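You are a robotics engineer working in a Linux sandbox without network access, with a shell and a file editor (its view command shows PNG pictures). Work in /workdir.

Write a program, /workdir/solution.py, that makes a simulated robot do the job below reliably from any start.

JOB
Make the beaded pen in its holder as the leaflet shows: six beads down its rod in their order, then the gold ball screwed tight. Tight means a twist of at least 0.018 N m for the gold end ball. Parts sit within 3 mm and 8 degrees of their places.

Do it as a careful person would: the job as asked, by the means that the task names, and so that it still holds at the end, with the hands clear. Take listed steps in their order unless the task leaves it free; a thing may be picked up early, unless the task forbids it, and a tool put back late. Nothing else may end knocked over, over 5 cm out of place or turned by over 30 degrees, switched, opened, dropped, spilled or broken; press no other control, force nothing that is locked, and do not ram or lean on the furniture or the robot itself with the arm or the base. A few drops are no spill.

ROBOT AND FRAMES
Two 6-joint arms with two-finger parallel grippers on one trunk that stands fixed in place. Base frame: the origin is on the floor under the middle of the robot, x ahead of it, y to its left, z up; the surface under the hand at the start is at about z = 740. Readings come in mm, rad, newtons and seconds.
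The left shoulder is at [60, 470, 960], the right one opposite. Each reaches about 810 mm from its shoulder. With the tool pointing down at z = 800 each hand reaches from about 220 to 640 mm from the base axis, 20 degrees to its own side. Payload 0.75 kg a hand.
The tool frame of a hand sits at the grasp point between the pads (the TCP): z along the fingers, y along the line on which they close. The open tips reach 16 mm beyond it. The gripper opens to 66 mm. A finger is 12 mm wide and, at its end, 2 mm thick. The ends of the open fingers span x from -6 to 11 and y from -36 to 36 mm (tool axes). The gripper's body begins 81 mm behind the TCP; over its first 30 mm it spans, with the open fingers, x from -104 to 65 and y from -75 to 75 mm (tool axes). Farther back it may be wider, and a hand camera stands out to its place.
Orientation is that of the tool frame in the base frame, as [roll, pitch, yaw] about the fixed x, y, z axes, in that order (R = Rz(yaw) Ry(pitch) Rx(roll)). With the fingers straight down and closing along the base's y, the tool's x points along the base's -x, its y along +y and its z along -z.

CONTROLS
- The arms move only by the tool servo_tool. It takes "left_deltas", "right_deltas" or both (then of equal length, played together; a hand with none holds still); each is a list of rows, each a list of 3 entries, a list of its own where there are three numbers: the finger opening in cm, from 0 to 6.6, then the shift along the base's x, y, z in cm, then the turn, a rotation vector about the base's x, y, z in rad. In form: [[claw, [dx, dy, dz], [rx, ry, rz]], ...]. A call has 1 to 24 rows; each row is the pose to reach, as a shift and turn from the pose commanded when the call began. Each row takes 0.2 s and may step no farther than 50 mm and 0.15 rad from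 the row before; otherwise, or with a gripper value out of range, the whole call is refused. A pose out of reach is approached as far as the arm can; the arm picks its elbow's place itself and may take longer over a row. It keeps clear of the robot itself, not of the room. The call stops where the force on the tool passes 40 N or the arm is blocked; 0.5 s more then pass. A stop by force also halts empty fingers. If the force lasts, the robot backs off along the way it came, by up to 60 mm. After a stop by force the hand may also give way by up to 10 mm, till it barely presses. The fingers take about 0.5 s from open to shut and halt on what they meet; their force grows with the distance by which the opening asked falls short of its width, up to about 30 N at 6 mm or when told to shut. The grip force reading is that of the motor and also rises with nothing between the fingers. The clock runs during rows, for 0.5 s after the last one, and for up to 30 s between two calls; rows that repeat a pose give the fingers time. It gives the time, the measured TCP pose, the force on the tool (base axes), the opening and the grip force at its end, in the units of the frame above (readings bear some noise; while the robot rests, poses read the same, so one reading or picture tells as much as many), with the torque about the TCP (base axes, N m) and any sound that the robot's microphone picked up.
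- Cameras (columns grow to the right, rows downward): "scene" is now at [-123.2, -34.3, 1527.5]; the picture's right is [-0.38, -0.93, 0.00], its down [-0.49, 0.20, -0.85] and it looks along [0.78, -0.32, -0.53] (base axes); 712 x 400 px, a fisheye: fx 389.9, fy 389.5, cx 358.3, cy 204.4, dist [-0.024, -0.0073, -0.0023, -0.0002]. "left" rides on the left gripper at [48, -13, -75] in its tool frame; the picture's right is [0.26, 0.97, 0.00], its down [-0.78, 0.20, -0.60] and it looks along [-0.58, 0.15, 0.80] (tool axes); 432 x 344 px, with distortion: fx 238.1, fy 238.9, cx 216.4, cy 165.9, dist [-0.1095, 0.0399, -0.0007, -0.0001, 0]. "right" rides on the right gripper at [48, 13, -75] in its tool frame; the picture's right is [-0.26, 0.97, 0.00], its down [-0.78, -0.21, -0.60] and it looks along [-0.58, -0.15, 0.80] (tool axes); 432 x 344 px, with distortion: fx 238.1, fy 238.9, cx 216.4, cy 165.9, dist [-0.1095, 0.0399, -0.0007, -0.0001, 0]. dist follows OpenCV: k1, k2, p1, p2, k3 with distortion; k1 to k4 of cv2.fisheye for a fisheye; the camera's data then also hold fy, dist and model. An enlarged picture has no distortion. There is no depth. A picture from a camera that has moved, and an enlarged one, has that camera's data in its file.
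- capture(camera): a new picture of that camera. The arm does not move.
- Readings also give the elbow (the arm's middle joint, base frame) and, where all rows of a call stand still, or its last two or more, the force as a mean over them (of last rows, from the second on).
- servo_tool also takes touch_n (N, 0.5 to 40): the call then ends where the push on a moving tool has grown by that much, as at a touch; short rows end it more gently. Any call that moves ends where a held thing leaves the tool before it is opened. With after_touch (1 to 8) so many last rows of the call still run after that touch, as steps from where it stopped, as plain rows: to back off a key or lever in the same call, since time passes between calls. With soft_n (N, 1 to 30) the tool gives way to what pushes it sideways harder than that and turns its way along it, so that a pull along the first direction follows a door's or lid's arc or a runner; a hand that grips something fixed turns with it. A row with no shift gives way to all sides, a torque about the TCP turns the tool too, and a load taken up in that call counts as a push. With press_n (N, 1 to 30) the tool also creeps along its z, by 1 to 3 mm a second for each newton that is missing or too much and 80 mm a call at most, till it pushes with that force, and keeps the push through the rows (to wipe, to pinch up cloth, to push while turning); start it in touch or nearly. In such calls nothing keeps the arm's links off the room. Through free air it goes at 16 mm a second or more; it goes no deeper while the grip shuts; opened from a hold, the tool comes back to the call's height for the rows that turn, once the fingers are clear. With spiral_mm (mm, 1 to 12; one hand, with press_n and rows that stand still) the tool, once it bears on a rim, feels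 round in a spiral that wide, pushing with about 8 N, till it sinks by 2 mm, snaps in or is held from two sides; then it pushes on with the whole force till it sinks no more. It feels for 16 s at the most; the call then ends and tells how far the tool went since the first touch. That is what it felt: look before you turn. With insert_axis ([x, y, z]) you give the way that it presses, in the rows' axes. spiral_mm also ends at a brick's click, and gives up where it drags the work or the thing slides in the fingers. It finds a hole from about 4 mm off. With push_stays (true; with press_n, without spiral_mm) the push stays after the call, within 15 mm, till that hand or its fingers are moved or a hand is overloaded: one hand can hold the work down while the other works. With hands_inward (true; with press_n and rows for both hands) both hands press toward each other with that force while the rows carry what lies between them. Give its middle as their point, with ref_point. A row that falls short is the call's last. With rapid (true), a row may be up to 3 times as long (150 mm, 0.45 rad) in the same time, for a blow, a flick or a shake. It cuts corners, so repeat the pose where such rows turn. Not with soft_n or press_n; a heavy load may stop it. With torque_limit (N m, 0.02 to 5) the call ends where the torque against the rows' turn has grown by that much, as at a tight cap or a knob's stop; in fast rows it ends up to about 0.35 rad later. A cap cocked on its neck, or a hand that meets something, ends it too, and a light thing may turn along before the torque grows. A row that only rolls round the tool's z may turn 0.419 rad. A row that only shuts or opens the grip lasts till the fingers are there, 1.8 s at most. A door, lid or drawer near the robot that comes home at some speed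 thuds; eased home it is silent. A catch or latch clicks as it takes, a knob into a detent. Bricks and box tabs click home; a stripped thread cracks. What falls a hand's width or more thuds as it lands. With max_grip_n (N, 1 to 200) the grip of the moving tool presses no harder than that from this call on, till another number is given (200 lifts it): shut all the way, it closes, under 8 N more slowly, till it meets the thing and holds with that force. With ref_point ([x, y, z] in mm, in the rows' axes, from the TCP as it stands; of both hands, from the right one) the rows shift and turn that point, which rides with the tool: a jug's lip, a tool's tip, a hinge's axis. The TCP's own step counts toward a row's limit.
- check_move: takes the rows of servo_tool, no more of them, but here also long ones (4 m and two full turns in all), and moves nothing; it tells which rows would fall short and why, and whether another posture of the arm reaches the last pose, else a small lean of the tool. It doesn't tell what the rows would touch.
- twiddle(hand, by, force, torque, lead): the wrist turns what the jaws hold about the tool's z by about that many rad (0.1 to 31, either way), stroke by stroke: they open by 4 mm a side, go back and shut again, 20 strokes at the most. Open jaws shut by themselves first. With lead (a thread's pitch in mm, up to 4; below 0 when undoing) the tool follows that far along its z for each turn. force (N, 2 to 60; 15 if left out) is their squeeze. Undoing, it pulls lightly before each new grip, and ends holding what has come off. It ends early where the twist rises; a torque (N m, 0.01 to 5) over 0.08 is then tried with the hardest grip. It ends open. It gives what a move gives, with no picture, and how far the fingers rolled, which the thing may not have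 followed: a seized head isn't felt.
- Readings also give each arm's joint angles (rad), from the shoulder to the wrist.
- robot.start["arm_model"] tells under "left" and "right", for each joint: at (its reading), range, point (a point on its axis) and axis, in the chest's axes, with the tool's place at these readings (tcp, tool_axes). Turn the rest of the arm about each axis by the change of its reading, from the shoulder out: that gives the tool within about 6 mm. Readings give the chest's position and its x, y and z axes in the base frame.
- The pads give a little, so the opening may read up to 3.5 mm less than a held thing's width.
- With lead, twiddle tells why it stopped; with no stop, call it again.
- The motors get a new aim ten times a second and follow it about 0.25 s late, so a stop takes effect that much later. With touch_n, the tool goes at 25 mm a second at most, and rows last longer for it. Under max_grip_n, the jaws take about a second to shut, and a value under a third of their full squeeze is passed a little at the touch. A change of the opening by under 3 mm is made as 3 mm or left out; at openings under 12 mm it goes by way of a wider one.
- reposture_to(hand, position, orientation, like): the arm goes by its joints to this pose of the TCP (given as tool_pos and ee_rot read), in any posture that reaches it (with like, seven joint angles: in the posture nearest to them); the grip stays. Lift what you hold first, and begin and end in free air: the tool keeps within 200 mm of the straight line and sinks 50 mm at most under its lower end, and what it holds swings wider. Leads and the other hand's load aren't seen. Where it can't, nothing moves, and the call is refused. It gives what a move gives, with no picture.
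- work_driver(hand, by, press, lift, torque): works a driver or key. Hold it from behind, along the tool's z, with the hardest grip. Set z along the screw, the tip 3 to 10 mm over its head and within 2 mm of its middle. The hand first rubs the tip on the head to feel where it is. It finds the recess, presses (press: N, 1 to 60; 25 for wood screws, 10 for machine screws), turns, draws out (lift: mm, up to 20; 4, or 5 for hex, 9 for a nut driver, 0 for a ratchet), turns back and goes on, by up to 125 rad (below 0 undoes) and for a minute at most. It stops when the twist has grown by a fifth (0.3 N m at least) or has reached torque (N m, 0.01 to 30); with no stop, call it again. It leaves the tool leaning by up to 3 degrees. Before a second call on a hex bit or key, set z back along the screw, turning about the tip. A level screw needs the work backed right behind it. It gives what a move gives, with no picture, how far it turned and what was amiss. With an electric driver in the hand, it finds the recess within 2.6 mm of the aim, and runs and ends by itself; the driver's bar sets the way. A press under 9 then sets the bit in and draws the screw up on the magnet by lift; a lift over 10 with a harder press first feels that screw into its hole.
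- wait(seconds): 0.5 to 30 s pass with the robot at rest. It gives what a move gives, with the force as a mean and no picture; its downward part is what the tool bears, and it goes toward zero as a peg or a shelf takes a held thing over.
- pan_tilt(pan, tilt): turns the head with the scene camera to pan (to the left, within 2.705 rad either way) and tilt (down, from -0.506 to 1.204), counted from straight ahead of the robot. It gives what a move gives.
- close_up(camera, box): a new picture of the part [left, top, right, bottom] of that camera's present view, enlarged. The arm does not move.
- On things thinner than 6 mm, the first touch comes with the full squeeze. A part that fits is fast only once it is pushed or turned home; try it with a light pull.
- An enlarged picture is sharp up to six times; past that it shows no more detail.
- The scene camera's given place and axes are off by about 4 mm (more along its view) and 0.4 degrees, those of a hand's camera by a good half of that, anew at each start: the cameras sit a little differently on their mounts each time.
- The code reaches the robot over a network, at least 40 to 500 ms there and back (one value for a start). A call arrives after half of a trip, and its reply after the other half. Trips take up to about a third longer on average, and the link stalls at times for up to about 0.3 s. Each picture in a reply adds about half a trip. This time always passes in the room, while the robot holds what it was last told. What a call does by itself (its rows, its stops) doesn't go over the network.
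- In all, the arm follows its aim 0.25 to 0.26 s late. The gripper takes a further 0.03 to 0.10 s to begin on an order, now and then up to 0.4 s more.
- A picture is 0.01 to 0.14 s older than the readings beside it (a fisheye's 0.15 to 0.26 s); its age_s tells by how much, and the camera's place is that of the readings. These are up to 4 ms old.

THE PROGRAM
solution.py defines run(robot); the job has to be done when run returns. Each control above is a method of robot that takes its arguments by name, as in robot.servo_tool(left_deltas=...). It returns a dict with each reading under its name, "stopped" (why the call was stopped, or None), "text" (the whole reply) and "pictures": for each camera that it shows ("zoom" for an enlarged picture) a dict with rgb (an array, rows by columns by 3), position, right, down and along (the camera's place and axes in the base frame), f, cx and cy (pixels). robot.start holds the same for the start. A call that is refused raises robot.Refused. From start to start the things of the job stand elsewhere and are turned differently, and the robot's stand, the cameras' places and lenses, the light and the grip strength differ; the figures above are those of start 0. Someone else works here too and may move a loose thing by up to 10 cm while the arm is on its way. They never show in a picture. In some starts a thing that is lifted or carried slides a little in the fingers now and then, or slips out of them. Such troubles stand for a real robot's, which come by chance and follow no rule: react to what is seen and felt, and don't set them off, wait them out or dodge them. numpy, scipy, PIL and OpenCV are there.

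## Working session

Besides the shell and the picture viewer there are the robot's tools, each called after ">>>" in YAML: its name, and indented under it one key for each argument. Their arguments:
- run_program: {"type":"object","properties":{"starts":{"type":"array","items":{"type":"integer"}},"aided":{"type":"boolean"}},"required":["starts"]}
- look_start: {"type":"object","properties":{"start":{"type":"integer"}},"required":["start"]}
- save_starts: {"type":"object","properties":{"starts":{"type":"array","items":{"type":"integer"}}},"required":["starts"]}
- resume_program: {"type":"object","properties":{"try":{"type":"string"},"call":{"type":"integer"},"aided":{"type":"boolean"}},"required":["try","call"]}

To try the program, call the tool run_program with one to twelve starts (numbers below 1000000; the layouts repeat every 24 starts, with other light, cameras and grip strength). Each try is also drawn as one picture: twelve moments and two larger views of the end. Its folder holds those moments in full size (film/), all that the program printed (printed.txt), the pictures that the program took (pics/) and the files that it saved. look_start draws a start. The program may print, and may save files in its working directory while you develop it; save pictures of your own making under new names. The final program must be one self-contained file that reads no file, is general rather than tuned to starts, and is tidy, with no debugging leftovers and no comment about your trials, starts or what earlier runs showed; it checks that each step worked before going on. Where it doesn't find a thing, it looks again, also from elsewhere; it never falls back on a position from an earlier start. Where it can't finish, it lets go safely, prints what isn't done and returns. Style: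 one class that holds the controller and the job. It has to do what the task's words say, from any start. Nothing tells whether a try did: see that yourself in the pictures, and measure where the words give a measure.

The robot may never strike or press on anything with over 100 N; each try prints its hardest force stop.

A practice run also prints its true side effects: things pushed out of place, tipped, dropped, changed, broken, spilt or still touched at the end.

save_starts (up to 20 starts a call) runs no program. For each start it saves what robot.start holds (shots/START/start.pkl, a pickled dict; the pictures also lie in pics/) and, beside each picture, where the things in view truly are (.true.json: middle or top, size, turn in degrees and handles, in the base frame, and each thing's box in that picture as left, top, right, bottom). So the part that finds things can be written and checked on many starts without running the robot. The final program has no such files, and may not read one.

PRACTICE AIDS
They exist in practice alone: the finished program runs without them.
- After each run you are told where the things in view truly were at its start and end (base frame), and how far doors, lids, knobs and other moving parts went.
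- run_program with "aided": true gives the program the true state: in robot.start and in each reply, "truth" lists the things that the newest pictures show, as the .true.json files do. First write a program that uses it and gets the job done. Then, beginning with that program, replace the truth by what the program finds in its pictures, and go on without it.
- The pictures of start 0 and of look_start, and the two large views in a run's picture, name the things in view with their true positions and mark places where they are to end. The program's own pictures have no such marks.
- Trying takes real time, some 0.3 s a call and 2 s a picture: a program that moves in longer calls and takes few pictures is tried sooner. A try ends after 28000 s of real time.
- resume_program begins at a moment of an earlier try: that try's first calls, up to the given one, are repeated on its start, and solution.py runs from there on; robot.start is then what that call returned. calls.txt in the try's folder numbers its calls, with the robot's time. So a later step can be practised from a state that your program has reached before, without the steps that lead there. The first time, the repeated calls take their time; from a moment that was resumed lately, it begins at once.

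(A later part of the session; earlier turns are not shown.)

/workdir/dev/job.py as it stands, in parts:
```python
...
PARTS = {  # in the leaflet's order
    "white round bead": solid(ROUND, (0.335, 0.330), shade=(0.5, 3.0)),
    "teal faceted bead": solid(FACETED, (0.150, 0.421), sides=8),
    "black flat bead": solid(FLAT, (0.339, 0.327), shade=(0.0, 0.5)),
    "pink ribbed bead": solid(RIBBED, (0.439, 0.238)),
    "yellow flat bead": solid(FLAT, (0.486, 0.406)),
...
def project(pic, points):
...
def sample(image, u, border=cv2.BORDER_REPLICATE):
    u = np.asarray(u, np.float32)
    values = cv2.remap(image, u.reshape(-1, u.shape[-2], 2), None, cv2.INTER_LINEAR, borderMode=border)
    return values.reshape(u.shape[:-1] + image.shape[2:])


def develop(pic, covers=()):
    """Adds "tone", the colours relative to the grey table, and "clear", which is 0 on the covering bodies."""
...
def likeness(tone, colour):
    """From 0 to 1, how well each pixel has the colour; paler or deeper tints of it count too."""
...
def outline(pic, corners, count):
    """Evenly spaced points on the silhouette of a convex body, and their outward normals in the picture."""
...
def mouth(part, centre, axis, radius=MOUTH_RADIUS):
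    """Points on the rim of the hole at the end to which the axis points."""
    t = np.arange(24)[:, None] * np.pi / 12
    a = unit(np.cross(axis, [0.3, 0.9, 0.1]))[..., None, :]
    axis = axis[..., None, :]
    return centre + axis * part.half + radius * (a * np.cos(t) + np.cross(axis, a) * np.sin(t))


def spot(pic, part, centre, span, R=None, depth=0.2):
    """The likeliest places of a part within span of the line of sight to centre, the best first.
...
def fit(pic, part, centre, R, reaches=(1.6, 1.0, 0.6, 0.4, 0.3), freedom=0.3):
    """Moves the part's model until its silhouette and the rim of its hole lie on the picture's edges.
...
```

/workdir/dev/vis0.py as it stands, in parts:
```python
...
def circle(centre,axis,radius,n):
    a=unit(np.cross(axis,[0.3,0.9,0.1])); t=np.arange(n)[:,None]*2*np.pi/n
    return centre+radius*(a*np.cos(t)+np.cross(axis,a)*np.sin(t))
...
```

```bash
cd /workdir; cat dev/wrap.py; cat dev/build.sh dev/last.sh
```

```text
"""logging wrapper (development only)"""
import sys,os,time,traceback,pickle; sys.path.insert(0,'/workdir/dev')
import numpy as np,cv2
import job
from job import *
np.set_printoptions(linewidth=200,formatter={'float':lambda x:f'{x:.1f}','int':str})
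S=Record(calls=0,t=0,truth={},depth=0,n=0,m=None,f=None,pic=0,save=True)
def log(*a):
    if S.f is None: S.f=open('log.txt','w'); os.makedirs('dbg',exist_ok=True)
    print(f"{S.calls:4d} {S.t:6.1f} "+' '*S.depth+' '.join(str(x) for x in a),file=S.f,flush=True)
class Proxy:
    def __init__(s,r): s.r=r; s.start=r.start; s.Refused=r.Refused; s.note(r.start)
    def note(s,rep):
        S.t=rep.get('t',S.t)
        for t in rep.get('truth') or []: S.truth[t['name']]=dict(t,call=S.calls)
        if rep.get('stopped'): log('STOPPED',rep['stopped'])
        for k in rep:
            if 'reach' in k: log('REACH',k,rep[k])
    def __getattr__(s,k):
        def call(**a):
            rep=getattr(s.r,k)(**a); S.calls+=1; s.note(rep); return rep
        return call
def pt(u): return tuple(np.round(np.asarray(u)*2+.5).astype(int))
def big(p): return cv2.resize((255*np.clip(p['rgb']/np.percentile(p['rgb'],99.5),0,1)**.85).astype(np.uint8),None,fx=2,fy=2,interpolation=cv2.INTER_CUBIC)
def save(im,p,c,r,kind):
    s=int(2*r*p['f']/((c-p['position'])@p['along'])); im=cv2.getRectSubPix(im,(2*s,2*s),tuple(float(x) for x in project(p,c)*2))
    im=cv2.resize(im,(360,360),interpolation=cv2.INTER_AREA); S.n+=1
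    name=f'{S.n:03d}_{S.calls}_{kind}'; cv2.imwrite(f'dbg/{name}.jpg',im[:,:,::-1]); return f'#{S.n}'
def keep(kind,pic,*a):
    p={k:v for k,v in pic.items() if k not in('tone','rgb','clear')}; p['png']=cv2.imencode('.png',pic['rgb'][:,:,::-1])[1]; p['clear']=cv2.imencode('.png',np.uint8(pic['clear']))[1]
    pickle.dump((kind,p,a),open(f'dbg/{S.n:03d}.pkl','wb'))
def pname(part): return next(n for n,p in {**PARTS,**SPARES}.items() if p is part)
def tool(pic,c): return (c-pic['tool'][0])@pic['tool'][1] if 'tool' in pic else c
def fitted(kind,fn):
    def w(pic,part,centre,*a,**k):
        t0=time.process_time(); f=fn(pic,part,centre,*a,**k); im=big(pic); dt=time.process_time()-t0
        cv2.drawMarker(im,pt(project(pic,centre)),(255,0,0),0,14,1)
        if f:
            for u in project(pic,outline(pic,f.centre+part.vertices@f.R.T,40)[0]): cv2.circle(im,pt(u),2,(0,255,0),-1)
            ax=f.R[:,2]*np.sign(f.R[:,2]@(pic['position']-f.centre))
            for u in project(pic,mouth(part,f.centre,ax))[::2]: cv2.circle(im,pt(u),2,(0,255,0),-1)
        tag=save(im,pic,f.centre if f else centre,20 if f else 45,kind+'_'+pname(part)[:4]); keep(kind,pic,pname(part),centre,a,k)
        log(kind,tag,pname(part)[:4],f"d={f.centre-centre} tool={tool(pic,f.centre)} axis={np.degrees(np.arcsin(f.axis[:2]))*np.sign(f.axis[2])}{'+-'[int(f.axis[2]<0)]} sc={f.score:.2f} hole={f.hole:.2f} {dt:.1f}s" if f else 'NONE')
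        return f
    return w
job.track=fitted('track',job.track); job.recognise=fitted('recog',job.recognise)
_sr=job.sight_rod
def sr(pic,tip,axis,bare,span):
    s=_sr(pic,tip,axis,bare,span); im=big(pic); cv2.drawMarker(im,pt(project(pic,tip)),(255,0,0),0,14,1); c=tip
    if s:
        dist=np.linalg.norm(tip-s.origin); c=s.origin+s.sight*dist; d=np.cross(s.normal,s.sight)
        cv2.circle(im,pt(project(pic,c)),int(2*ROD_RADIUS*pic['f']/dist)+4,(0,255,0),1)
        for t in np.arange(4,s.length+1,4): cv2.circle(im,pt(project(pic,c+d*t)),2,(0,255,0),-1)
    tag=save(im,pic,c,20 if s else span+15,'rod'); keep('rod',pic,tip,axis,bare,span)
    log('rod',tag,f"merit={s.merit:.2f} d={c-tip+ROD_RADIUS*axis}" if s else 'NONE'); return s
job.sight_rod=sr
_lr=job.locate_rod
def lr(ss,tip,axis,doubt):
    r=_lr(ss,tip,axis,doubt)
    if len(ss)>1: log('locate',f"{r[0]} d={r[0]-tip} axis={np.degrees(r[1][:2])} misfit={r[2]:.1f}")
    return r
job.locate_rod=lr
_fc=job.finger_correction
def fc(*a):
    r=_fc(*a); log('fingers',r[0],np.degrees(rotvec(r[1])),f'{r[2]:.2f}'); return r
job.finger_correction=fc
def truth(name):
    t=S.truth.get(name); return f"{name[:4]}@{t['call']}:{t['centre']} t{t['tilt']} y{t['yaw']:.0f}" if t else ''
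def short(x):
    if isinstance(x,Record): return pname(x)[:4] if hasattr(x,'vertices') else getattr(x,'name','.')
    if isinstance(x,np.ndarray) and x.ndim==2: return 'R'
    return str(x) if not isinstance(x,float) else f'{x:.2f}'
def traced(name,after=None,quiet=False):
    fn=getattr(job.PenMaker,name)
    def w(self,*a,**k):
        if not quiet: log('>',name,self.arm.hand[0],*[short(x) for x in a if not callable(x)]); S.depth+=1
        try: r=fn(self,*a,**k)
        except Exception as e:
            if not quiet: log('RAISE',repr(e))
            raise
        finally: S.depth-=not quiet
        if after: log('=',name,after(self,r,*a))
        return r
    setattr(job.PenMaker,name,w)
def held(m):
    h=m.arm.held; return f"c={h.centre} lean={np.degrees(np.arctan2(-h.axis[0],-h.axis[2])):.1f} side={np.degrees(h.axis[1]):.1f} op={m.reading[m.arm.hand+'_opening']} "+truth(pname(h.part))
def force(m): return f"F={np.array(m.reading[m.arm.hand+'_ft_force'])}"
for n in 'put_on pick set_down thread tighten learn_rod search clear_hand close_in calibrate'.split(): traced(n)
traced('align',lambda m,r,*a:f"tip={r[0]} off={m.where(m.arm.held.entry)-r[0]} elbow={m.joints()[2]} {truth('pink pen blank')} {truth(pname(m.arm.held.part))}")
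traced('find_rod',lambda m,r,*a:f"{r} skew={np.degrees(rotvec(m.arm.skew))}")
traced('move',lambda m,r,g,*a:f"err={forward(m.arm.hand,m.joints())[0]-forward(m.arm.hand,g)[0]} dq={np.round((m.joints()-g)*1e3).astype(int)} {''.join('-0+'[int(w)+1] for w in m.arm.way)} sag={np.round(m.arm.sag[:5]*1e3).astype(int)} drag={np.round(m.arm.drag[:3]*1e3).astype(int)}",True)
traced('lower',lambda m,r,pt,top,*a:f"went={m.where(pt)-top}")
traced('inspect',lambda m,r,*a:held(m),True)
traced('set_fingers',lambda m,r,o:f"{o} -> {m.reading[m.arm.hand+'_opening']} M={-np.array(m.reading[m.arm.hand+'_moment'])@m.pose()[1][:,2]:.3f}",True)
traced('plan_grasp',lambda m,r,i:f"{r.hand} heading={np.degrees(bearing(-r.R[:,0])):.0f} radial={np.degrees(bearing(i.place-SHOULDER[r.hand])):.0f} tilt={np.degrees(np.arcsin(-r.R[2,0])):.0f} op={r.opening} merit={r.merit:.1f}",True)
traced('survey',lambda m,r:f"pen={m.pen.middle[:2]} boards={len(m.boards)} "+' '.join(f"{n[:4]}{i.place.round().astype(int)}{i.merit:.2f}" for n,i in m.items.items()),True)
traced('height_on_rod',lambda m,r,n,e,s:f"{n[:4]} {r} expected {e} {truth(n)}",True)
def go(robot,fn=None):
    m=S.m=job.PenMaker(Proxy(robot)); t0=time.process_time()
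    try: (fn or job.PenMaker.make)(m)
    except Exception:
        log(traceback.format_exc()); print(traceback.format_exc()[-600:])
    print(f"calls {S.calls} t {S.t:.0f} cpu {time.process_time()-t0:.0f}")
#!/bin/sh
cd /workdir/dev && cat parts/*.py > job.py
#!/bin/bash
ls -d /workdir/runs/* | sort | tail -1
```

```bash
cd /workdir; grep -v '= move' runs/025_start2/log.txt | cut -c1-210 | head -150
```

```text
   1    1.6 > calibrate l
   3    3.7  = set_fingers 36 -> 36.0 M=-0.013
   5    5.0  = set_fingers 16 -> 16.0 M=0.055
   6    5.0  fingers [3.4 1.4 -1.9] [-0.0 0.2 0.0] 0.97
   7    7.0 > calibrate r
   9    9.1  = set_fingers 36 -> 36.0 M=-0.049
  11   10.3  = set_fingers 16 -> 16.0 M=-0.012
  12   10.3  fingers [0.8 -0.7 0.7] [-0.0 0.1 0.2] 0.99
  18   12.0 = survey pen=[522.0 10.0] boards=2 whit[575 88 748]0.82 gree[555 -203 768]0.80 purp[477 60 748]0.76 red [517 -252 766]0.75 blac[531 -155 763]0.75 blue[553 222 766]0.73 pink[652 104 750]0.71 teal[415
  18   12.0 > learn_rod l
  20   25.3  > find_rod l [522.0 10.0 913.0] 32
  22   26.5   rod #1 merit=2.93 d=[2.1 -2.9 5.2]
  24   29.4   rod #2 merit=3.02 d=[2.9 -2.7 4.3]
  24   29.4   locate [523.9 7.6 918.5] d=[1.9 -2.4 5.5] axis=[0.9 4.5] misfit=0.0
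  25   31.7  = find_rod [524.5 10.8 918.3] skew=[4.5 -0.9 0.0]
  27   35.9 > learn_rod r
  29   40.0  > find_rod r [522.0 10.0 913.0] 32
  31   41.2   rod #3 merit=2.42 d=[-1.3 3.5 4.2]
  33   44.0   rod #4 merit=2.85 d=[-1.3 7.0 2.0]
  33   44.0   locate [522.5 17.8 912.9] d=[0.5 7.8 -0.1] axis=[-5.5 2.8] misfit=0.3
  34   46.3  = find_rod [518.2 20.0 913.4] skew=[2.8 5.6 0.0]
  34   46.3 > put_on r white round bead
  38   50.4  = survey pen=[522.0 10.0] boards=2 whit[574 88 748]0.82 gree[555 -203 768]0.77 red [517 -252 766]0.77 purp[477 61 748]0.75 blac[531 -153 763]0.74 blue[553 222 766]0.72 pink[652 104 750]0.71 teal[41
  38   50.4  > pick r white round bead
  38   50.4   = plan_grasp left heading=-60 radial=-37 tilt=32 op=32.91454466805902 merit=24.2
  41   60.1   recog #5 whit d=[6.0 -0.4 7.4] tool=[11.2 5.5 58.8] axis=[-0.7 3.8]+ sc=0.73 hole=0.80 0.3s
  41   60.1   > close_in l whit . [3.7 0.0 11.3] R
  44   63.1    track #6 whit d=[-1.0 0.5 -1.0] tool=[13.8 -0.9 25.3] axis=[-1.7 12.9]+ sc=0.66 hole=0.33 0.1s
  46   64.7    track #7 whit d=[-0.1 1.9 0.1] tool=[5.3 0.4 9.1] axis=[-1.2 4.5]+ sc=0.85 hole=0.94 0.1s
  49   67.3    track #8 whit d=[0.4 0.6 0.3] tool=[3.9 0.7 9.8] axis=[-1.2 4.4]+ sc=0.84 hole=0.96 0.1s
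  50   68.9   = set_fingers 0 -> 17.0 M=0.050
  53   71.8   track #9 whit d=[0.1 -0.0 0.6] tool=[3.2 0.1 9.9] axis=[-1.8 3.3]+ sc=0.94 hole=0.92 0.1s
  53   71.8   = inspect c=[3.2 0.1 9.9] lean=28.6 side=0.2 op=16.7 whit@53:[576.0, 86.0, 788.0] t1 y-39
  53   71.8  > thread l
  55   75.2   > find_rod l [524.5 10.8 918.3] 12
  57   76.5    rod #10 merit=2.93 d=[-0.3 -0.2 1.4]
  59   78.7    rod #11 merit=2.80 d=[-0.2 -1.1 1.3]
  59   78.7    locate [524.9 9.5 918.6] d=[0.3 -1.2 0.4] axis=[-0.2 0.1] misfit=0.3
  60   80.5   = find_rod [524.7 9.6 918.6] skew=[4.6 -0.7 -0.0]
  60   80.5   > align l [524.7 9.6 918.6]
  62   81.6    track #12 whit d=[-0.0 0.0 -0.0] tool=[3.2 0.1 9.9] axis=[-0.1 0.0]+ sc=0.92 hole=0.87 0.1s
  62   81.6    = inspect c=[3.2 0.1 9.9] lean=28.7 side=0.0 op=16.7 whit@62:[525.0, 9.0, 928.0] t1 y-22
  62   81.6    rod #13 merit=3.04 d=[-0.1 0.6 0.9]
  62   81.6   = align tip=[525.2 9.9 918.9] off=[-1.3 -0.9 7.2] elbow=0.894 pink@62:[525.0, 10.0, 829.0] t0 y-90 whit@62:[525.0, 9.0, 928.0] t1 y-22
  67   87.5   > lower l [7.3 0.1 17.4] [525.2 9.9 918.9] R [3.0 9.8 16.5 23.2 30.0]
  72   95.2   = lower went=[1.3 0.1 -26.8]
  73   95.2   track #14 whit d=[-0.0 0.0 0.0] tool=[3.2 0.1 9.9] axis=[-0.2 0.7]+ sc=0.80 hole=0.73 0.1s
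  73   95.2   = inspect c=[3.2 0.1 9.9] lean=28.5 side=0.4 op=16.7 whit@73:[526.0, 10.0, 894.0] t0 y-22
  75   97.3   = set_fingers 32.91454466805902 -> 32.6 M=-0.047
  78  101.7  track #15 whit d=[4.6 -0.1 -3.2] tool=[526.6 9.9 822.3] axis=[-0.8 0.2]+ sc=0.74 hole=0.89 0.1s
  78  101.7  = height_on_rod whit 827.0517056652408 expected 825.5 whit@78:[525.0, 10.0, 825.0] t0 y-23
  78  101.7 > put_on l teal faceted bead
  80  101.7  = survey pen=[522.0 10.0] boards=2 gree[555 -203 768]0.78 purp[477 60 748]0.76 red [517 -252 766]0.75 pink[652 104 750]0.73 blac[530 -155 763]0.72 blue[553 222 766]0.71 teal[415 235 748]0.69 yell[4
  80  101.7  > pick l teal faceted bead
  80  101.7   = plan_grasp left heading=90 radial=-34 tilt=37 op=35.0 merit=24.0
  83  115.5   recog #16 teal d=[-9.5 -7.8 -10.3] tool=[30.3 10.8 67.7] axis=[1.1 4.6]+ sc=0.94 hole=0.67 0.6s
  83  115.5   > close_in l teal . [4.4 0.0 12.2] R
  85  117.9    track #17 teal d=[0.3 3.2 1.1] tool=[11.2 0.5 29.1] axis=[0.7 5.1]+ sc=0.81 hole=0.85 0.1s
  87  119.5    track #18 teal d=[0.1 0.8 0.2] tool=[3.3 0.6 12.9] axis=[0.6 5.1]+ sc=0.53 hole=0.91 0.1s
  88  121.1   = set_fingers 0 -> 19.0 M=-0.034
  91  124.2   track #19 teal d=[-0.1 1.4 0.4] tool=[3.0 0.1 12.0] axis=[0.7 1.0]+ sc=0.67 hole=0.81 0.1s
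  91  124.2   = inspect c=[3.0 0.1 12.0] lean=38.4 side=-0.6 op=19.0 teal@91:[414.0, 235.0, 787.0] t0 y158
  91  124.2  > thread l
  94  132.1   > find_rod l [524.7 9.6 918.6] 12
  96  133.3    rod #20 merit=2.99 d=[2.2 1.9 0.7]
  98  135.9    rod #21 merit=2.79 d=[0.5 2.7 1.2]
  98  135.9    locate [526.6 12.0 919.2] d=[1.8 2.4 0.6] axis=[-0.0 -0.3] misfit=0.8
  99  137.7   = find_rod [526.6 11.8 919.2] skew=[4.3 -0.7 -0.0]
  99  137.7   > align l [526.6 11.8 919.2]
 101  138.8    track #22 teal d=[2.4 -1.5 -1.4] tool=[1.7 0.7 14.7] axis=[-1.2 3.5]+ sc=0.70 hole=0.71 0.1s
 101  138.8    = inspect c=[1.7 0.7 14.7] lean=34.7 side=0.7 op=19.0 teal@101:[524.0, 10.0, 925.0] t3 y22
 101  138.8    rod #23 merit=2.12 d=[0.0 0.9 0.6]
 104  141.5    track #24 teal d=[0.1 -0.2 -0.1] tool=[1.6 0.7 14.9] axis=[-0.4 -0.8]+ sc=0.68 hole=0.67 0.1s
 104  141.5    = inspect c=[1.6 0.7 14.9] lean=34.8 side=0.1 op=19.0 teal@104:[523.0, 14.0, 929.0] t7 y23
 104  141.5    rod #25 merit=3.22 d=[-1.9 -0.9 -0.0]
 104  141.5   = align tip=[525.7 11.0 919.0] off=[0.7 2.0 8.2] elbow=1.091 pink@104:[525.0, 10.0, 829.0] t0 y-90 teal@104:[523.0, 14.0, 929.0] t7 y23
 110  149.1   > lower l [5.9 0.7 21.1] [525.7 11.0 919.0] R [3.0 9.8 16.5 23.2 30.0]
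 112  152.4   = lower went=[1.8 -2.2 -0.7]
 113  152.4   track #26 teal d=[-1.3 0.7 0.6] tool=[2.3 0.3 13.6] axis=[2.2 1.4]+ sc=0.73 hole=0.70 0.1s
 113  152.4   = inspect c=[2.3 0.3 13.6] lean=36.7 side=3.1 op=19.0 teal@113:[524.0, 9.0, 920.0] t6 y23
 114  154.3   > find_rod l [525.7 11.0 919.0] 12
 116  155.7    rod #27 merit=2.85 d=[-0.3 0.4 0.8]
 118  158.0    rod #28 merit=2.80 d=[-0.8 0.4 0.7]
 118  158.0    locate [525.5 11.3 919.3] d=[-0.2 0.3 0.4] axis=[-0.4 0.9] misfit=0.3
 119  159.9   = find_rod [525.2 11.9 919.3] skew=[5.2 -0.3 -0.0]
 119  159.9   > align l [525.2 11.9 919.3]
 121  161.1    track #29 teal d=[0.8 -0.3 -0.3] tool=[1.9 0.6 14.3] axis=[-2.6 -0.5]+ sc=0.70 hole=0.68 0.1s
 121  161.1    = inspect c=[1.9 0.6 14.3] lean=35.4 side=1.0 op=19.0 teal@121:[523.0, 10.0, 926.0] t5 y22
 121  161.1    rod #30 merit=2.46 d=[-0.4 0.9 0.1]
 121  161.1   = align tip=[525.3 12.5 918.9] off=[1.2 -1.9 6.3] elbow=1.162 pink@121:[525.0, 10.0, 829.0] t0 y-90 teal@121:[523.0, 10.0, 926.0] t5 y22
 124  165.0   > lower l [6.3 0.5 20.4] [525.3 12.5 918.9] R [3.0 9.8 16.5 23.2 30.0]
 126  168.1   = lower went=[3.0 -2.6 -0.8]
 127  168.1   track #31 teal d=[0.2 -0.1 -0.1] tool=[1.8 0.6 14.5] axis=[-4.0 0.8]+ sc=0.70 hole=0.66 0.1s
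 127  168.1   = inspect c=[1.8 0.6 14.5] lean=34.9 side=0.8 op=19.0 teal@127:[524.0, 9.0, 920.0] t4 y22
 128  170.1   > find_rod l [525.3 12.5 918.9] 12
 130  171.3    rod #32 merit=2.85 d=[-0.5 0.1 0.9]
 132  173.6    rod #33 merit=3.07 d=[-0.5 0.3 0.9]
 132  173.6    locate [524.7 12.8 920.0] d=[-0.6 0.3 1.1] axis=[0.4 -0.8] misfit=0.0
 133  175.6   = find_rod [525.0 12.3 920.1] skew=[4.4 -0.8 -0.0]
 133  175.6   > align l [525.0 12.3 920.1]
 137  178.9    track #34 teal d=[-0.3 0.2 0.1] tool=[2.0 0.5 14.2] axis=[1.6 0.8]+ sc=0.70 hole=0.72 0.1s
 137  178.9    = inspect c=[2.0 0.5 14.2] lean=35.7 side=2.1 op=19.0 teal@137:[522.0, 12.0, 930.0] t6 y23
 137  178.9    rod #35 merit=3.17 d=[-0.6 0.3 0.5]
 137  178.9   = align tip=[525.0 12.2 920.1] off=[-1.1 -0.6 7.9] elbow=1.108 pink@137:[525.0, 10.0, 829.0] t0 y-90 teal@137:[522.0, 12.0, 930.0] t6 y23
 140  182.7   > lower l [6.4 0.2 20.3] [526.2 11.0 920.1] R [3.0 9.8 16.5 23.2 30.0]
 142  186.4   = lower went=[2.7 -1.3 -1.6]
 143  186.4   track #36 teal d=[-0.1 0.1 0.1] tool=[2.1 0.5 14.0] axis=[0.1 1.2]+ sc=0.70 hole=0.59 0.1s
 143  186.4   = inspect c=[2.1 0.5 14.0] lean=35.4 side=1.7 op=19.0 teal@143:[526.0, 10.0, 920.0] t5 y22
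 144  188.4   > find_rod l [525.0 12.2 920.1] 12
 146  189.6    rod #37 merit=2.89 d=[0.4 -0.2 1.8]
 148  191.9    rod #38 merit=2.91 d=[-0.3 -1.8 1.4]
 148  191.9    locate [526.6 9.9 919.5] d=[1.6 -2.3 -0.6] axis=[0.4 -0.5] misfit=0.3
 149  193.7   = find_rod [526.9 9.5 919.6] skew=[3.9 -1.1 0.0]
 149  193.7   > align l [526.9 9.5 919.6]
 151  195.2    track #39 teal d=[-0.4 0.2 0.1] tool=[2.3 0.4 13.7] axis=[2.3 0.9]+ sc=0.69 hole=0.70 0.1s
 151  195.2    = inspect c=[2.3 0.4 13.7] lean=36.6 side=3.5 op=19.0 teal@151:[524.0, 10.0, 929.0] t7 y22
 151  195.2    rod #40 merit=3.24 d=[-0.8 0.6 -0.0]
 151  195.2   = align tip=[526.6 9.7 919.2] off=[-0.5 -0.5 8.1] elbow=1.08 pink@151:[525.0, 9.0, 829.0] t1 y-90 teal@151:[524.0, 10.0, 929.0] t7 y22
 152  197.0   > lower l [6.8 -0.1 19.7] [525.3 10.8 919.2] R [3.0 9.8 16.5 23.2 30.0]
 154  200.5   = lower went=[2.4 -2.8 -0.7]
 155  200.5   track #41 teal d=[0.9 -0.4 -0.3] tool=[1.8 0.7 14.5] axis=[-2.1 1.1]+ sc=0.72 hole=0.71 0.1s
 155  200.5   = inspect c=[1.8 0.7 14.5] lean=34.7 side=0.9 op=19.0 teal@155:[525.0, 8.0, 920.0] t5 y22
 156  202.5   > find_rod l [526.6 9.7 919.2] 12
 158  203.7    rod #42 merit=2.88 d=[-0.8 0.8 0.2]
 160  206.0    rod #43 merit=2.91 d=[-1.1 0.8 0.2]
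 160  206.0    locate [525.8 10.5 919.2] d=[-0.8 0.8 0.1] axis=[-0.3 0.5] misfit=0.2
 161  207.8   = find_rod [525.6 10.9 919.2] skew=[4.5 -0.9 -0.0]
 161  207.8   > align l [525.6 10.9 919.2]
 164  210.3    track #44 teal d=[0.0 -0.0 -0.0] tool=[1.8 0.7 14.6] axis=[0.1 0.4]+ sc=0.68 hole=0.69 0.1s
 164  210.3    = inspect c=[1.8 0.7 14.6] lean=34.4 side=0.7 op=18.7 teal@164:[523.0, 11.0, 929.0] t7 y23
 164  210.3    rod #45 merit=3.27 d=[-0.3 0.7 0.5]
 164  210.3   = align tip=[525.8 11.2 919.2] off=[-0.3 -1.1 8.4] elbow=1.08 pink@164:[525.0, 10.0, 829.0] t0 y-90 teal@164:[523.0, 11.0, 929.0] t7 y23
 165  212.0   > lower l [6.0 0.6 20.8] [528.1 9.0 919.2] R [3.0 9.8 16.5 23.2 30.0]
 170  219.2   = lower went=[-0.1 -0.2 -29.0]
 171  219.2   track #46 teal d=[-1.4 0.7 0.6] tool=[2.7 0.2 13.2] axis=[3.5 1.3]+ sc=0.65 hole=0.56 0.1s
 171  219.2   = inspect c=[2.7 0.2 13.2] lean=36.8 side=4.1 op=18.7 teal@171:[524.0, 9.0, 892.0] t5 y22
 173  221.7   = set_fingers 35.0 -> 34.7 M=-0.012
 176  226.0  track #47 teal d=[2.1 -0.2 -0.9] tool=[524.1 9.8 840.6] axis=[0.6 -0.2]+ sc=0.92 hole=0.63 0.1s
 176  226.0  = height_on_rod teal 842.7335206848468 expected 841.5 teal@176:[525.0, 10.0, 841.0] t0 y49
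 176  226.0 > put_on l black flat bead
 178  226.0  = survey pen=[522.0 10.0] boards=2 gree[555 -203 768]0.78 red [517 -252 766]0.78 purp[477 60 748]0.77 blac[531 -153 763]0.73 pink[652 104 750]0.73 blue[553 222 766]0.73 yell[471 -156 763]0.65 gold[
 178  226.0  > pick l black flat bead
 178  226.0   = plan_grasp right heading=-45 radial=34 tilt=37 op=33.0 merit=23.4
 181  235.9   recog #48 blac d=[6.3 12.1 9.0] tool=[17.2 13.0 51.8] axis=[-3.6 1.5]+ sc=0.99 hole=0.74 0.3s
 181  235.9   > close_in r blac . [3.5 0.0 11.0] R
 183  237.9    track #49 blac d=[-1.8 -0.9 -1.2] tool=[16.5 -1.4 24.9] axis=[-4.1 2.3]+ sc=0.95 hole=0.69 0.1s
 190  244.8    track #50 blac d=[-0.1 -0.5 -1.1] tool=[2.6 1.2 9.2] axis=[-6.7 5.4]+ sc=0.77 hole=0.75 0.1s
 192  246.2    track #51 blac d=[0.3 0.2 -0.2] tool=[3.7 1.5 11.2] axis=[-6.4 5.0]+ sc=0.75 hole=0.76 0.1s
 193  247.9   = set_fingers 0 -> 17.0 M=-0.054
 196  251.0   track #52 blac d=[-1.5 0.2 -0.6] tool=[4.0 -0.9 11.1] axis=[-5.9 8.3]+ sc=0.80 hole=0.68 0.1s
```

```bash
cd /workdir; grep -v '= move' runs/025_start2/log.txt | cut -c1-210 | tail -n +151 | head -75
```

```text
 196  251.0   = inspect c=[4.0 -0.9 11.1] lean=26.3 side=1.2 op=17.0 blac@196:[531.0, -153.0, 802.0] t1 y-70
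 196  251.0  > thread r
 198  256.8   > find_rod r [518.2 20.0 913.4] 12
 200  258.4    rod #53 merit=2.07 d=[2.7 -1.5 1.2]
 202  260.6    rod #54 merit=1.95 d=[0.4 -2.1 1.5]
 202  260.6    locate [520.6 18.1 913.8] d=[2.4 -1.9 0.4] axis=[0.8 -0.6] misfit=1.5
 203  262.3   = find_rod [521.0 17.7 913.9] skew=[2.2 4.7 -0.0]
 203  262.3   > align r [521.0 17.7 913.9]
 208  267.0    track #55 blac d=[-2.1 -1.4 1.8] tool=[5.5 -0.3 8.4] axis=[4.0 2.9]+ sc=0.79 hole=0.73 0.1s
 208  267.0    = inspect c=[5.5 -0.3 8.4] lean=30.1 side=0.3 op=17.0 blac@208:[523.0, 7.0, 930.0] t7 y24
 208  267.0    rod #56 merit=3.10 d=[-0.3 -0.7 0.7]
 210  268.7    track #57 blac d=[-0.1 -0.1 0.1] tool=[5.5 -0.3 8.2] axis=[-0.3 0.2]+ sc=0.83 hole=0.72 0.1s
 210  268.7    = inspect c=[5.5 -0.3 8.2] lean=29.9 side=0.4 op=17.0 blac@210:[527.0, 8.0, 926.0] t3 y23
 210  268.7    rod #58 merit=3.03 d=[-1.2 1.5 1.3]
 210  268.7   = align tip=[520.6 19.3 914.6] off=[1.9 -1.5 8.6] elbow=0.695 pink@210:[525.0, 10.0, 829.0] t0 y-90 blac@210:[527.0, 8.0, 926.0] t3 y23
 213  272.3   > lower r [8.0 -0.3 12.6] [520.6 19.3 914.6] R [3.0 9.8 16.5 23.2 30.0]
 218  280.3   = lower went=[-0.4 0.1 -30.8]
 219  280.3   track #59 blac d=[-0.1 0.1 0.0] tool=[5.5 -0.2 8.2] axis=[0.3 -1.0]+ sc=0.76 hole=0.68 0.1s
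 219  280.3   = inspect c=[5.5 -0.2 8.2] lean=29.7 side=-0.6 op=17.0 blac@219:[526.0, 8.0, 886.0] t3 y22
 221  282.4   = set_fingers 33.0 -> 33.0 M=0.032
 224  286.9  track #60 blac d=[3.1 -0.5 -0.9] tool=[525.1 9.5 853.1] axis=[0.1 -0.8]+ sc=0.94 hole=0.47 0.1s
 224  286.9  = height_on_rod blac 856.1886985967482 expected 854.0 blac@224:[526.0, 9.0, 854.0] t1 y22
 224  286.9 > put_on r pink ribbed bead
 226  286.9  = survey pen=[522.0 10.0] boards=2 gree[554 -204 768]0.79 red [516 -253 766]0.77 purp[477 61 748]0.75 pink[652 104 750]0.72 blue[553 222 766]0.72 yell[468 -157 763]0.69 gold[412 199 748]0.59
 226  286.9  > pick r pink ribbed bead
 226  286.9   = plan_grasp left heading=-30 radial=-32 tilt=37 op=38.0 merit=24.3
 229  296.3   recog #61 pink d=[-1.0 1.6 7.6] tool=[15.0 1.1 55.0] axis=[-0.4 4.2]+ sc=0.79 hole=0.81 0.2s
 229  296.3   > close_in l pink . [3.5 0.0 11.0] R
 231  298.1    track #62 pink d=[-0.4 1.2 -0.9] tool=[13.4 0.8 25.8] axis=[-0.6 4.6]+ sc=0.67 hole=0.91 0.1s
 236  303.0    track #63 pink d=[0.2 1.5 0.1] tool=[4.6 -0.1 9.9] axis=[-0.7 4.6]+ sc=0.65 hole=0.92 0.1s
 237  304.5   = set_fingers 0 -> 23.1 M=-0.107
 240  307.8   track #64 pink d=[-0.8 0.2 0.3] tool=[5.2 -0.2 9.7] axis=[-0.5 4.4]+ sc=0.73 hole=0.88 0.1s
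 240  307.8   = inspect c=[5.2 -0.2 9.7] lean=33.8 side=3.4 op=23.1 pink@240:[649.0, 105.0, 788.0] t0 y25
 240  307.8  > thread l
 242  311.4   > find_rod l [525.6 10.9 919.2] 12
 244  312.8    rod #65 merit=2.76 d=[-0.5 -0.3 1.4]
 246  314.9    rod #66 merit=2.81 d=[-0.9 -1.2 0.8]
 246  314.9    locate [525.7 9.5 919.1] d=[0.1 -1.4 -0.1] axis=[0.3 -0.6] misfit=0.3
 247  316.6   = find_rod [525.9 9.1 919.1] skew=[3.9 -1.1 0.0]
 247  316.6   > align l [525.9 9.1 919.1]
 250  318.9    track #67 pink d=[0.1 -0.1 -0.1] tool=[5.2 -0.2 9.8] axis=[0.2 0.6]+ sc=0.76 hole=0.87 0.1s
 250  318.9    = inspect c=[5.2 -0.2 9.8] lean=33.9 side=3.7 op=23.1 pink@250:[529.0, 7.0, 931.0] t1 y10
 250  318.9    rod #68 merit=3.05 d=[-0.8 0.2 0.4]
 250  318.9   = align tip=[525.6 8.9 919.0] off=[1.0 -0.1 8.5] elbow=0.995 pink@250:[525.0, 9.0, 829.0] t1 y-90 pink@250:[529.0, 7.0, 931.0] t1 y10
 254  323.8   > lower l [11.1 -0.9 18.5] [525.6 8.9 919.0] R [3.0 9.8 16.5 23.2 30.0]
 259  331.7   = lower went=[-0.2 0.7 -31.1]
 260  331.7   track #69 pink d=[-0.1 0.1 0.1] tool=[5.3 -0.2 9.6] axis=[0.0 0.3]+ sc=0.74 hole=0.77 0.1s
 260  331.7   = inspect c=[5.3 -0.2 9.6] lean=33.3 side=3.4 op=23.1 pink@260:[527.0, 8.0, 891.0] t1 y12
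 262  333.7   = set_fingers 38.0 -> 38.1 M=0.029
 265  338.0  track #70 pink NONE
 265  338.0  = height_on_rod pink None expected 869.5 pink@265:[525.0, 9.0, 869.0] t1 y12
 265  338.0  RAISE RuntimeError("the pink ribbed bead doesn't sit on the rod")
 265  338.0 > clear_hand l
 265  338.0 > put_on l pink ribbed bead
 267  338.0  = survey pen=[522.0 10.0] boards=2 gree[554 -204 768]0.76 purp[477 61 748]0.76 red [516 -253 766]0.75 blue[553 222 766]0.73 yell[468 -157 763]0.69 gold[412 199 748]0.60 pink[649 12 750]0.19
 267  338.0  > pick l pink ribbed bead
 267  338.0   RAISE RuntimeError('the pink ribbed bead is out of reach')
 267  338.0  RAISE RuntimeError('the pink ribbed bead is out of reach')
 267  338.0 > clear_hand l
 267  338.0 > put_on l pink ribbed bead
 269  338.0  = survey pen=[522.0 10.0] boards=2 gree[554 -204 768]0.80 purp[477 61 748]0.77 red [516 -253 766]0.75 blue[553 222 766]0.71 yell[468 -157 763]0.67 gold[411 199 748]0.59 pink[646 12 750]0.19
 269  338.0  > pick l pink ribbed bead
 269  338.0   RAISE RuntimeError('the pink ribbed bead is out of reach')
 269  338.0  RAISE RuntimeError('the pink ribbed bead is out of reach')
 269  338.0 > clear_hand l
 269  338.0 > put_on l pink ribbed bead
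 271  338.0  = survey pen=[522.0 10.0] boards=2 gree[554 -204 768]0.80 purp[477 60 748]0.78 red [516 -253 766]0.76 blue[553 222 766]0.72 yell[468 -157 763]0.66 gold[412 199 748]0.58 pink[646 13 750]0.19
 271  338.0  > pick l pink ribbed bead
 271  338.0   RAISE RuntimeError('the pink ribbed bead is out of reach')
 271  338.0  RAISE RuntimeError('the pink ribbed bead is out of reach')
 271  338.0 > clear_hand l
 271  338.0 > put_on l pink ribbed bead
 273  338.0  = survey pen=[522.0 10.0] boards=2 gree[554 -204 768]0.79 purp[477 60 748]0.76 red [516 -253 766]0.74 blue[553 222 766]0.72 yell[468 -157 763]0.70 gold[411 199 748]0.58 pink[643 9 750]0.19
 273  338.0  > pick l pink ribbed bead
 273  338.0   RAISE RuntimeError('the pink ribbed bead is out of reach')
```

```bash
cd /workdir; ls runs/025_start2/dbg/*.jpg | tail -n +19 | tr '\n' ' '; cat dev/mont.py
```

```text
runs/025_start2/dbg/019_91_track_teal.jpg runs/025_start2/dbg/020_96_rod.jpg runs/025_start2/dbg/021_98_rod.jpg runs/025_start2/dbg/022_101_track_teal.jpg runs/025_start2/dbg/023_101_rod.jpg runs/025_start2/dbg/024_104_track_teal.jpg runs/025_start2/dbg/025_104_rod.jpg runs/025_start2/dbg/026_113_track_teal.jpg runs/025_start2/dbg/027_116_rod.jpg runs/025_start2/dbg/028_118_rod.jpg runs/025_start2/dbg/029_121_track_teal.jpg runs/025_start2/dbg/030_121_rod.jpg runs/025_start2/dbg/031_127_track_teal.jpg runs/025_start2/dbg/032_130_rod.jpg runs/025_start2/dbg/033_132_rod.jpg runs/025_start2/dbg/034_137_track_teal.jpg runs/025_start2/dbg/035_137_rod.jpg runs/025_start2/dbg/036_143_track_teal.jpg runs/025_start2/dbg/037_146_rod.jpg runs/025_start2/dbg/038_148_rod.jpg runs/025_start2/dbg/039_151_track_teal.jpg runs/025_start2/dbg/040_151_rod.jpg runs/025_start2/dbg/041_155_track_teal.jpg runs/025_start2/dbg/042_158_rod.jpg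 runs/025_start2/dbg/043_160_rod.jpg runs/025_start2/dbg/044_164_track_teal.jpg runs/025_start2/dbg/045_164_rod.jpg runs/025_start2/dbg/046_171_track_teal.jpg runs/025_start2/dbg/047_176_track_teal.jpg runs/025_start2/dbg/048_181_recog_blac.jpg runs/025_start2/dbg/049_183_track_blac.jpg runs/025_start2/dbg/050_190_track_blac.jpg runs/025_start2/dbg/051_192_track_blac.jpg runs/025_start2/dbg/052_196_track_blac.jpg runs/025_start2/dbg/053_200_rod.jpg runs/025_start2/dbg/054_202_rod.jpg runs/025_start2/dbg/055_208_track_blac.jpg runs/025_start2/dbg/056_208_rod.jpg runs/025_start2/dbg/057_210_track_blac.jpg runs/025_start2/dbg/058_210_rod.jpg runs/025_start2/dbg/059_219_track_blac.jpg runs/025_start2/dbg/060_224_track_blac.jpg runs/025_start2/dbg/061_229_recog_pink.jpg runs/025_start2/dbg/062_231_track_pink.jpg runs/025_start2/dbg/063_236_track_pink.jpg runs/025_start2/dbg/064_240_track_pink.jpg runs/025_start2/dbg/065_244_rod.jpg runs/025_start2/dbg/066_246_rod.jpg runs/025_start2/dbg/067_250_track_pink.jpg runs/025_start2/dbg/068_250_rod.jpg runs/025_start2/dbg/069_260_track_pink.jpg runs/025_start2/dbg/070_265_track_pink.jpg import sys,cv2,numpy as np
def mont(files,out,cols=3,h=460,label=True):
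    ims=[]
    for f in files:
        im=cv2.imread(f) if isinstance(f,str) else f
        s=min(h/im.shape[0],h*1.3/im.shape[1]); im=cv2.resize(im,None,fx=s,fy=s,interpolation=cv2.INTER_AREA if s<1 else cv2.INTER_CUBIC)
        if label and isinstance(f,str): cv2.putText(im,f.split('/')[-1][:-4],(3,16),0,0.5,(0,255,255),1)
        ims.append(im)
    W=max(i.shape[1] for i in ims);H=max(i.shape[0] for i in ims)
    rows=(len(ims)+cols-1)//cols; M=np.zeros((rows*H,cols*W,3),np.uint8)
    for k,im in enumerate(ims): M[k//cols*H:k//cols*H+im.shape[0],k%cols*W:k%cols*W+im.shape[1]]=im
    cv2.imwrite(out,M)
if __name__=='__main__':
    mont(sys.argv[4:],sys.argv[1],int(sys.argv[2]),int(sys.argv[3]))
```

```bash
cd /workdir/runs/025_start2/dbg; python3 ../../../dev/mont.py /tmp/m.png 4 360 019*.jpg 024*.jpg 026*.jpg 029*.jpg 046*.jpg 052*.jpg 057*.jpg 070*.jpg
```

```text
(no output)
```

View /tmp/m.png

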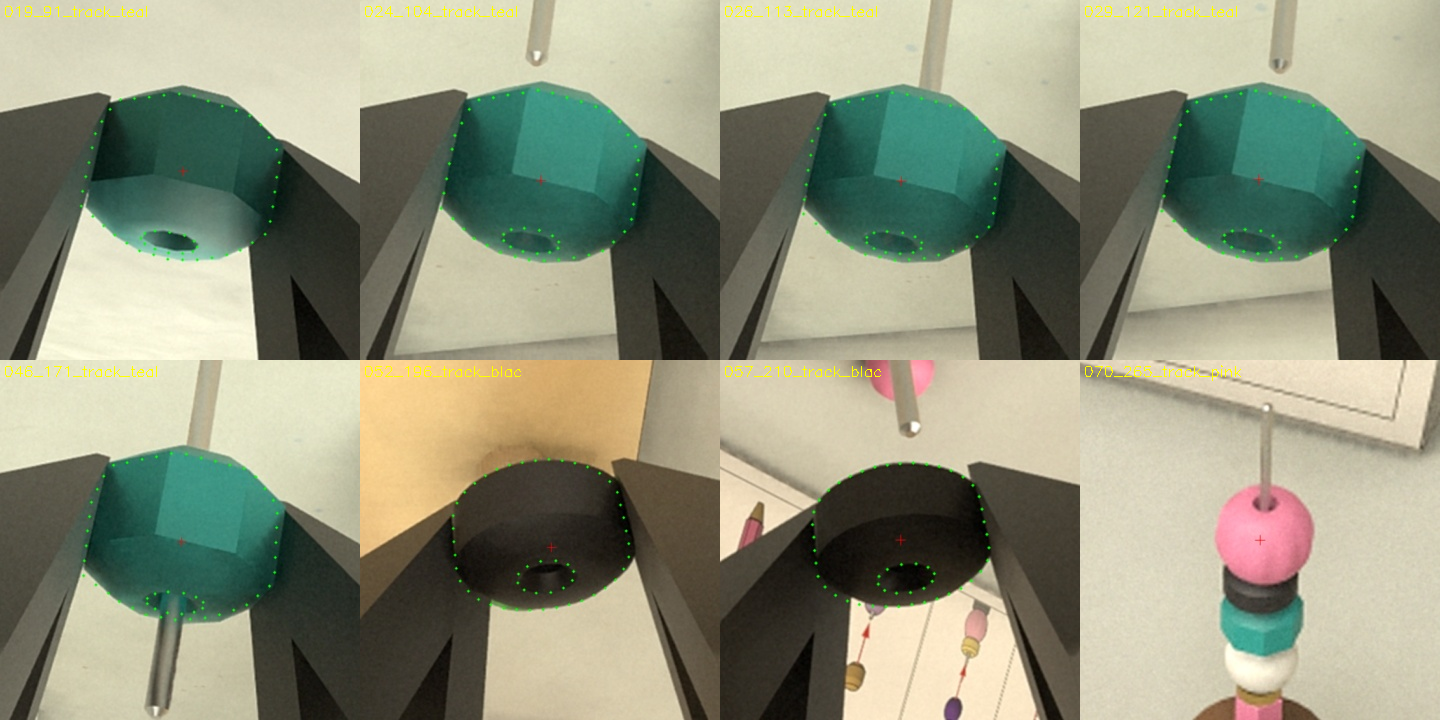

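```bash
cd /workdir; cat > dev/replay.py <<'EOF'
"""load pictures that wrap.py kept"""
import sys,pickle,glob; sys.path.insert(0,'/workdir/dev')
import numpy as np,cv2
import job
from job import *
np.set_printoptions(linewidth=200,precision=2,suppress=True)
def load(run,n):
    kind,p,a=pickle.load(open(f'/workdir/runs/{run}/dbg/{n:03d}.pkl' if isinstance(n,int) else n,'rb'))
    p['rgb']=cv2.imdecode(p.pop('png'),1)[:,:,::-1].copy(); clear=cv2.imdecode(p.pop('clear'),0).astype(np.float32)
    q=develop(p)
    # same white as in the run
    rgb=cv2.GaussianBlur(p['rgb'].astype(np.float32),(0,0),0.7)+2
    some=rgb[::4,::4][cv2.dilate(clear,np.ones((7,7)))[::4,::4]>0]
    grey=some[(np.ptp(some,axis=1)<0.13*some.sum(1))&(some.sum(1)>210)]
    white=np.median(grey,0) if len(grey)>100 else np.float32([140,133,118])
    q['tone']=rgb/white; q['clear']=clear; q['white']=white
    return kind,q,a
def pt(u,k): return tuple(np.round((np.asarray(u)+.5)*k-.5).astype(int))
def overlay(p,part,fits,c,r=18,size=480,gamma=.85):
    k=3; im=cv2.resize((255*np.clip(p['rgb']/np.percentile(p['rgb'],99.5),0,1)**gamma).astype(np.uint8),None,fx=k,fy=k,interpolation=cv2.INTER_CUBIC)
    for f,col in zip(fits,((0,255,0),(255,0,0),(0,0,255))):
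        if f is None: continue
        for u in project(p,outline(p,f.centre+part.vertices@f.R.T,60)[0]): cv2.circle(im,pt(u,k),2,col,-1)
        ax=f.R[:,2]*np.sign(f.R[:,2]@(p['position']-f.centre))
        for u in project(p,mouth(part,f.centre,ax)): cv2.circle(im,pt(u,k),2,col,-1)
    s=int(k*r*p['f']/((c-p['position'])@p['along'])); im=cv2.getRectSubPix(im,(2*s,2*s),tuple(float(x) for x in project(p,c)*k))
    return cv2.resize(im,(size,size),interpolation=cv2.INTER_AREA)[:,:,::-1].copy()
EOF
cat > /tmp/a.py <<'EOF'
import sys; sys.path.insert(0,'/workdir/dev')
from replay import *
kind,p,(name,centre,a,k)=load('025_start2',70)
part=PARTS[name]; print(name,centre,a,k,p['white'])
t=sample(p['tone'],project(p,centre)[None])[0]; print(t,t[:2]/t.sum(),likeness(t[None],part))
print(spot(p,part,centre,10,np.eye(3),depth=.01))
f=fit(p,part,centre,np.eye(3),freedom=.05); print(f.centre,f.score,f.hole)
cv2.imwrite('/tmp/m.png',overlay(p,part,[f],centre,25,700))
EOF
python3 /tmp/a.py
```

```text
pink ribbed bead [522.   10.  869.5] (array([[1., 0., 0.],
       [0., 1., 0.],
       [0., 0., 1.]]), 10) {'freedom': 0.05} [157.79 153.07 132.69]
[1.32 0.76 1.01] [0.43 0.25] [0.94]
[array([516.38,   8.76, 876.67]), array([522.85,   9.23, 870.37]), array([529.39,   9.29, 864.01])]
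[538.95   9.36 854.22] 0.47984747522639043 0.3611986218949441
```

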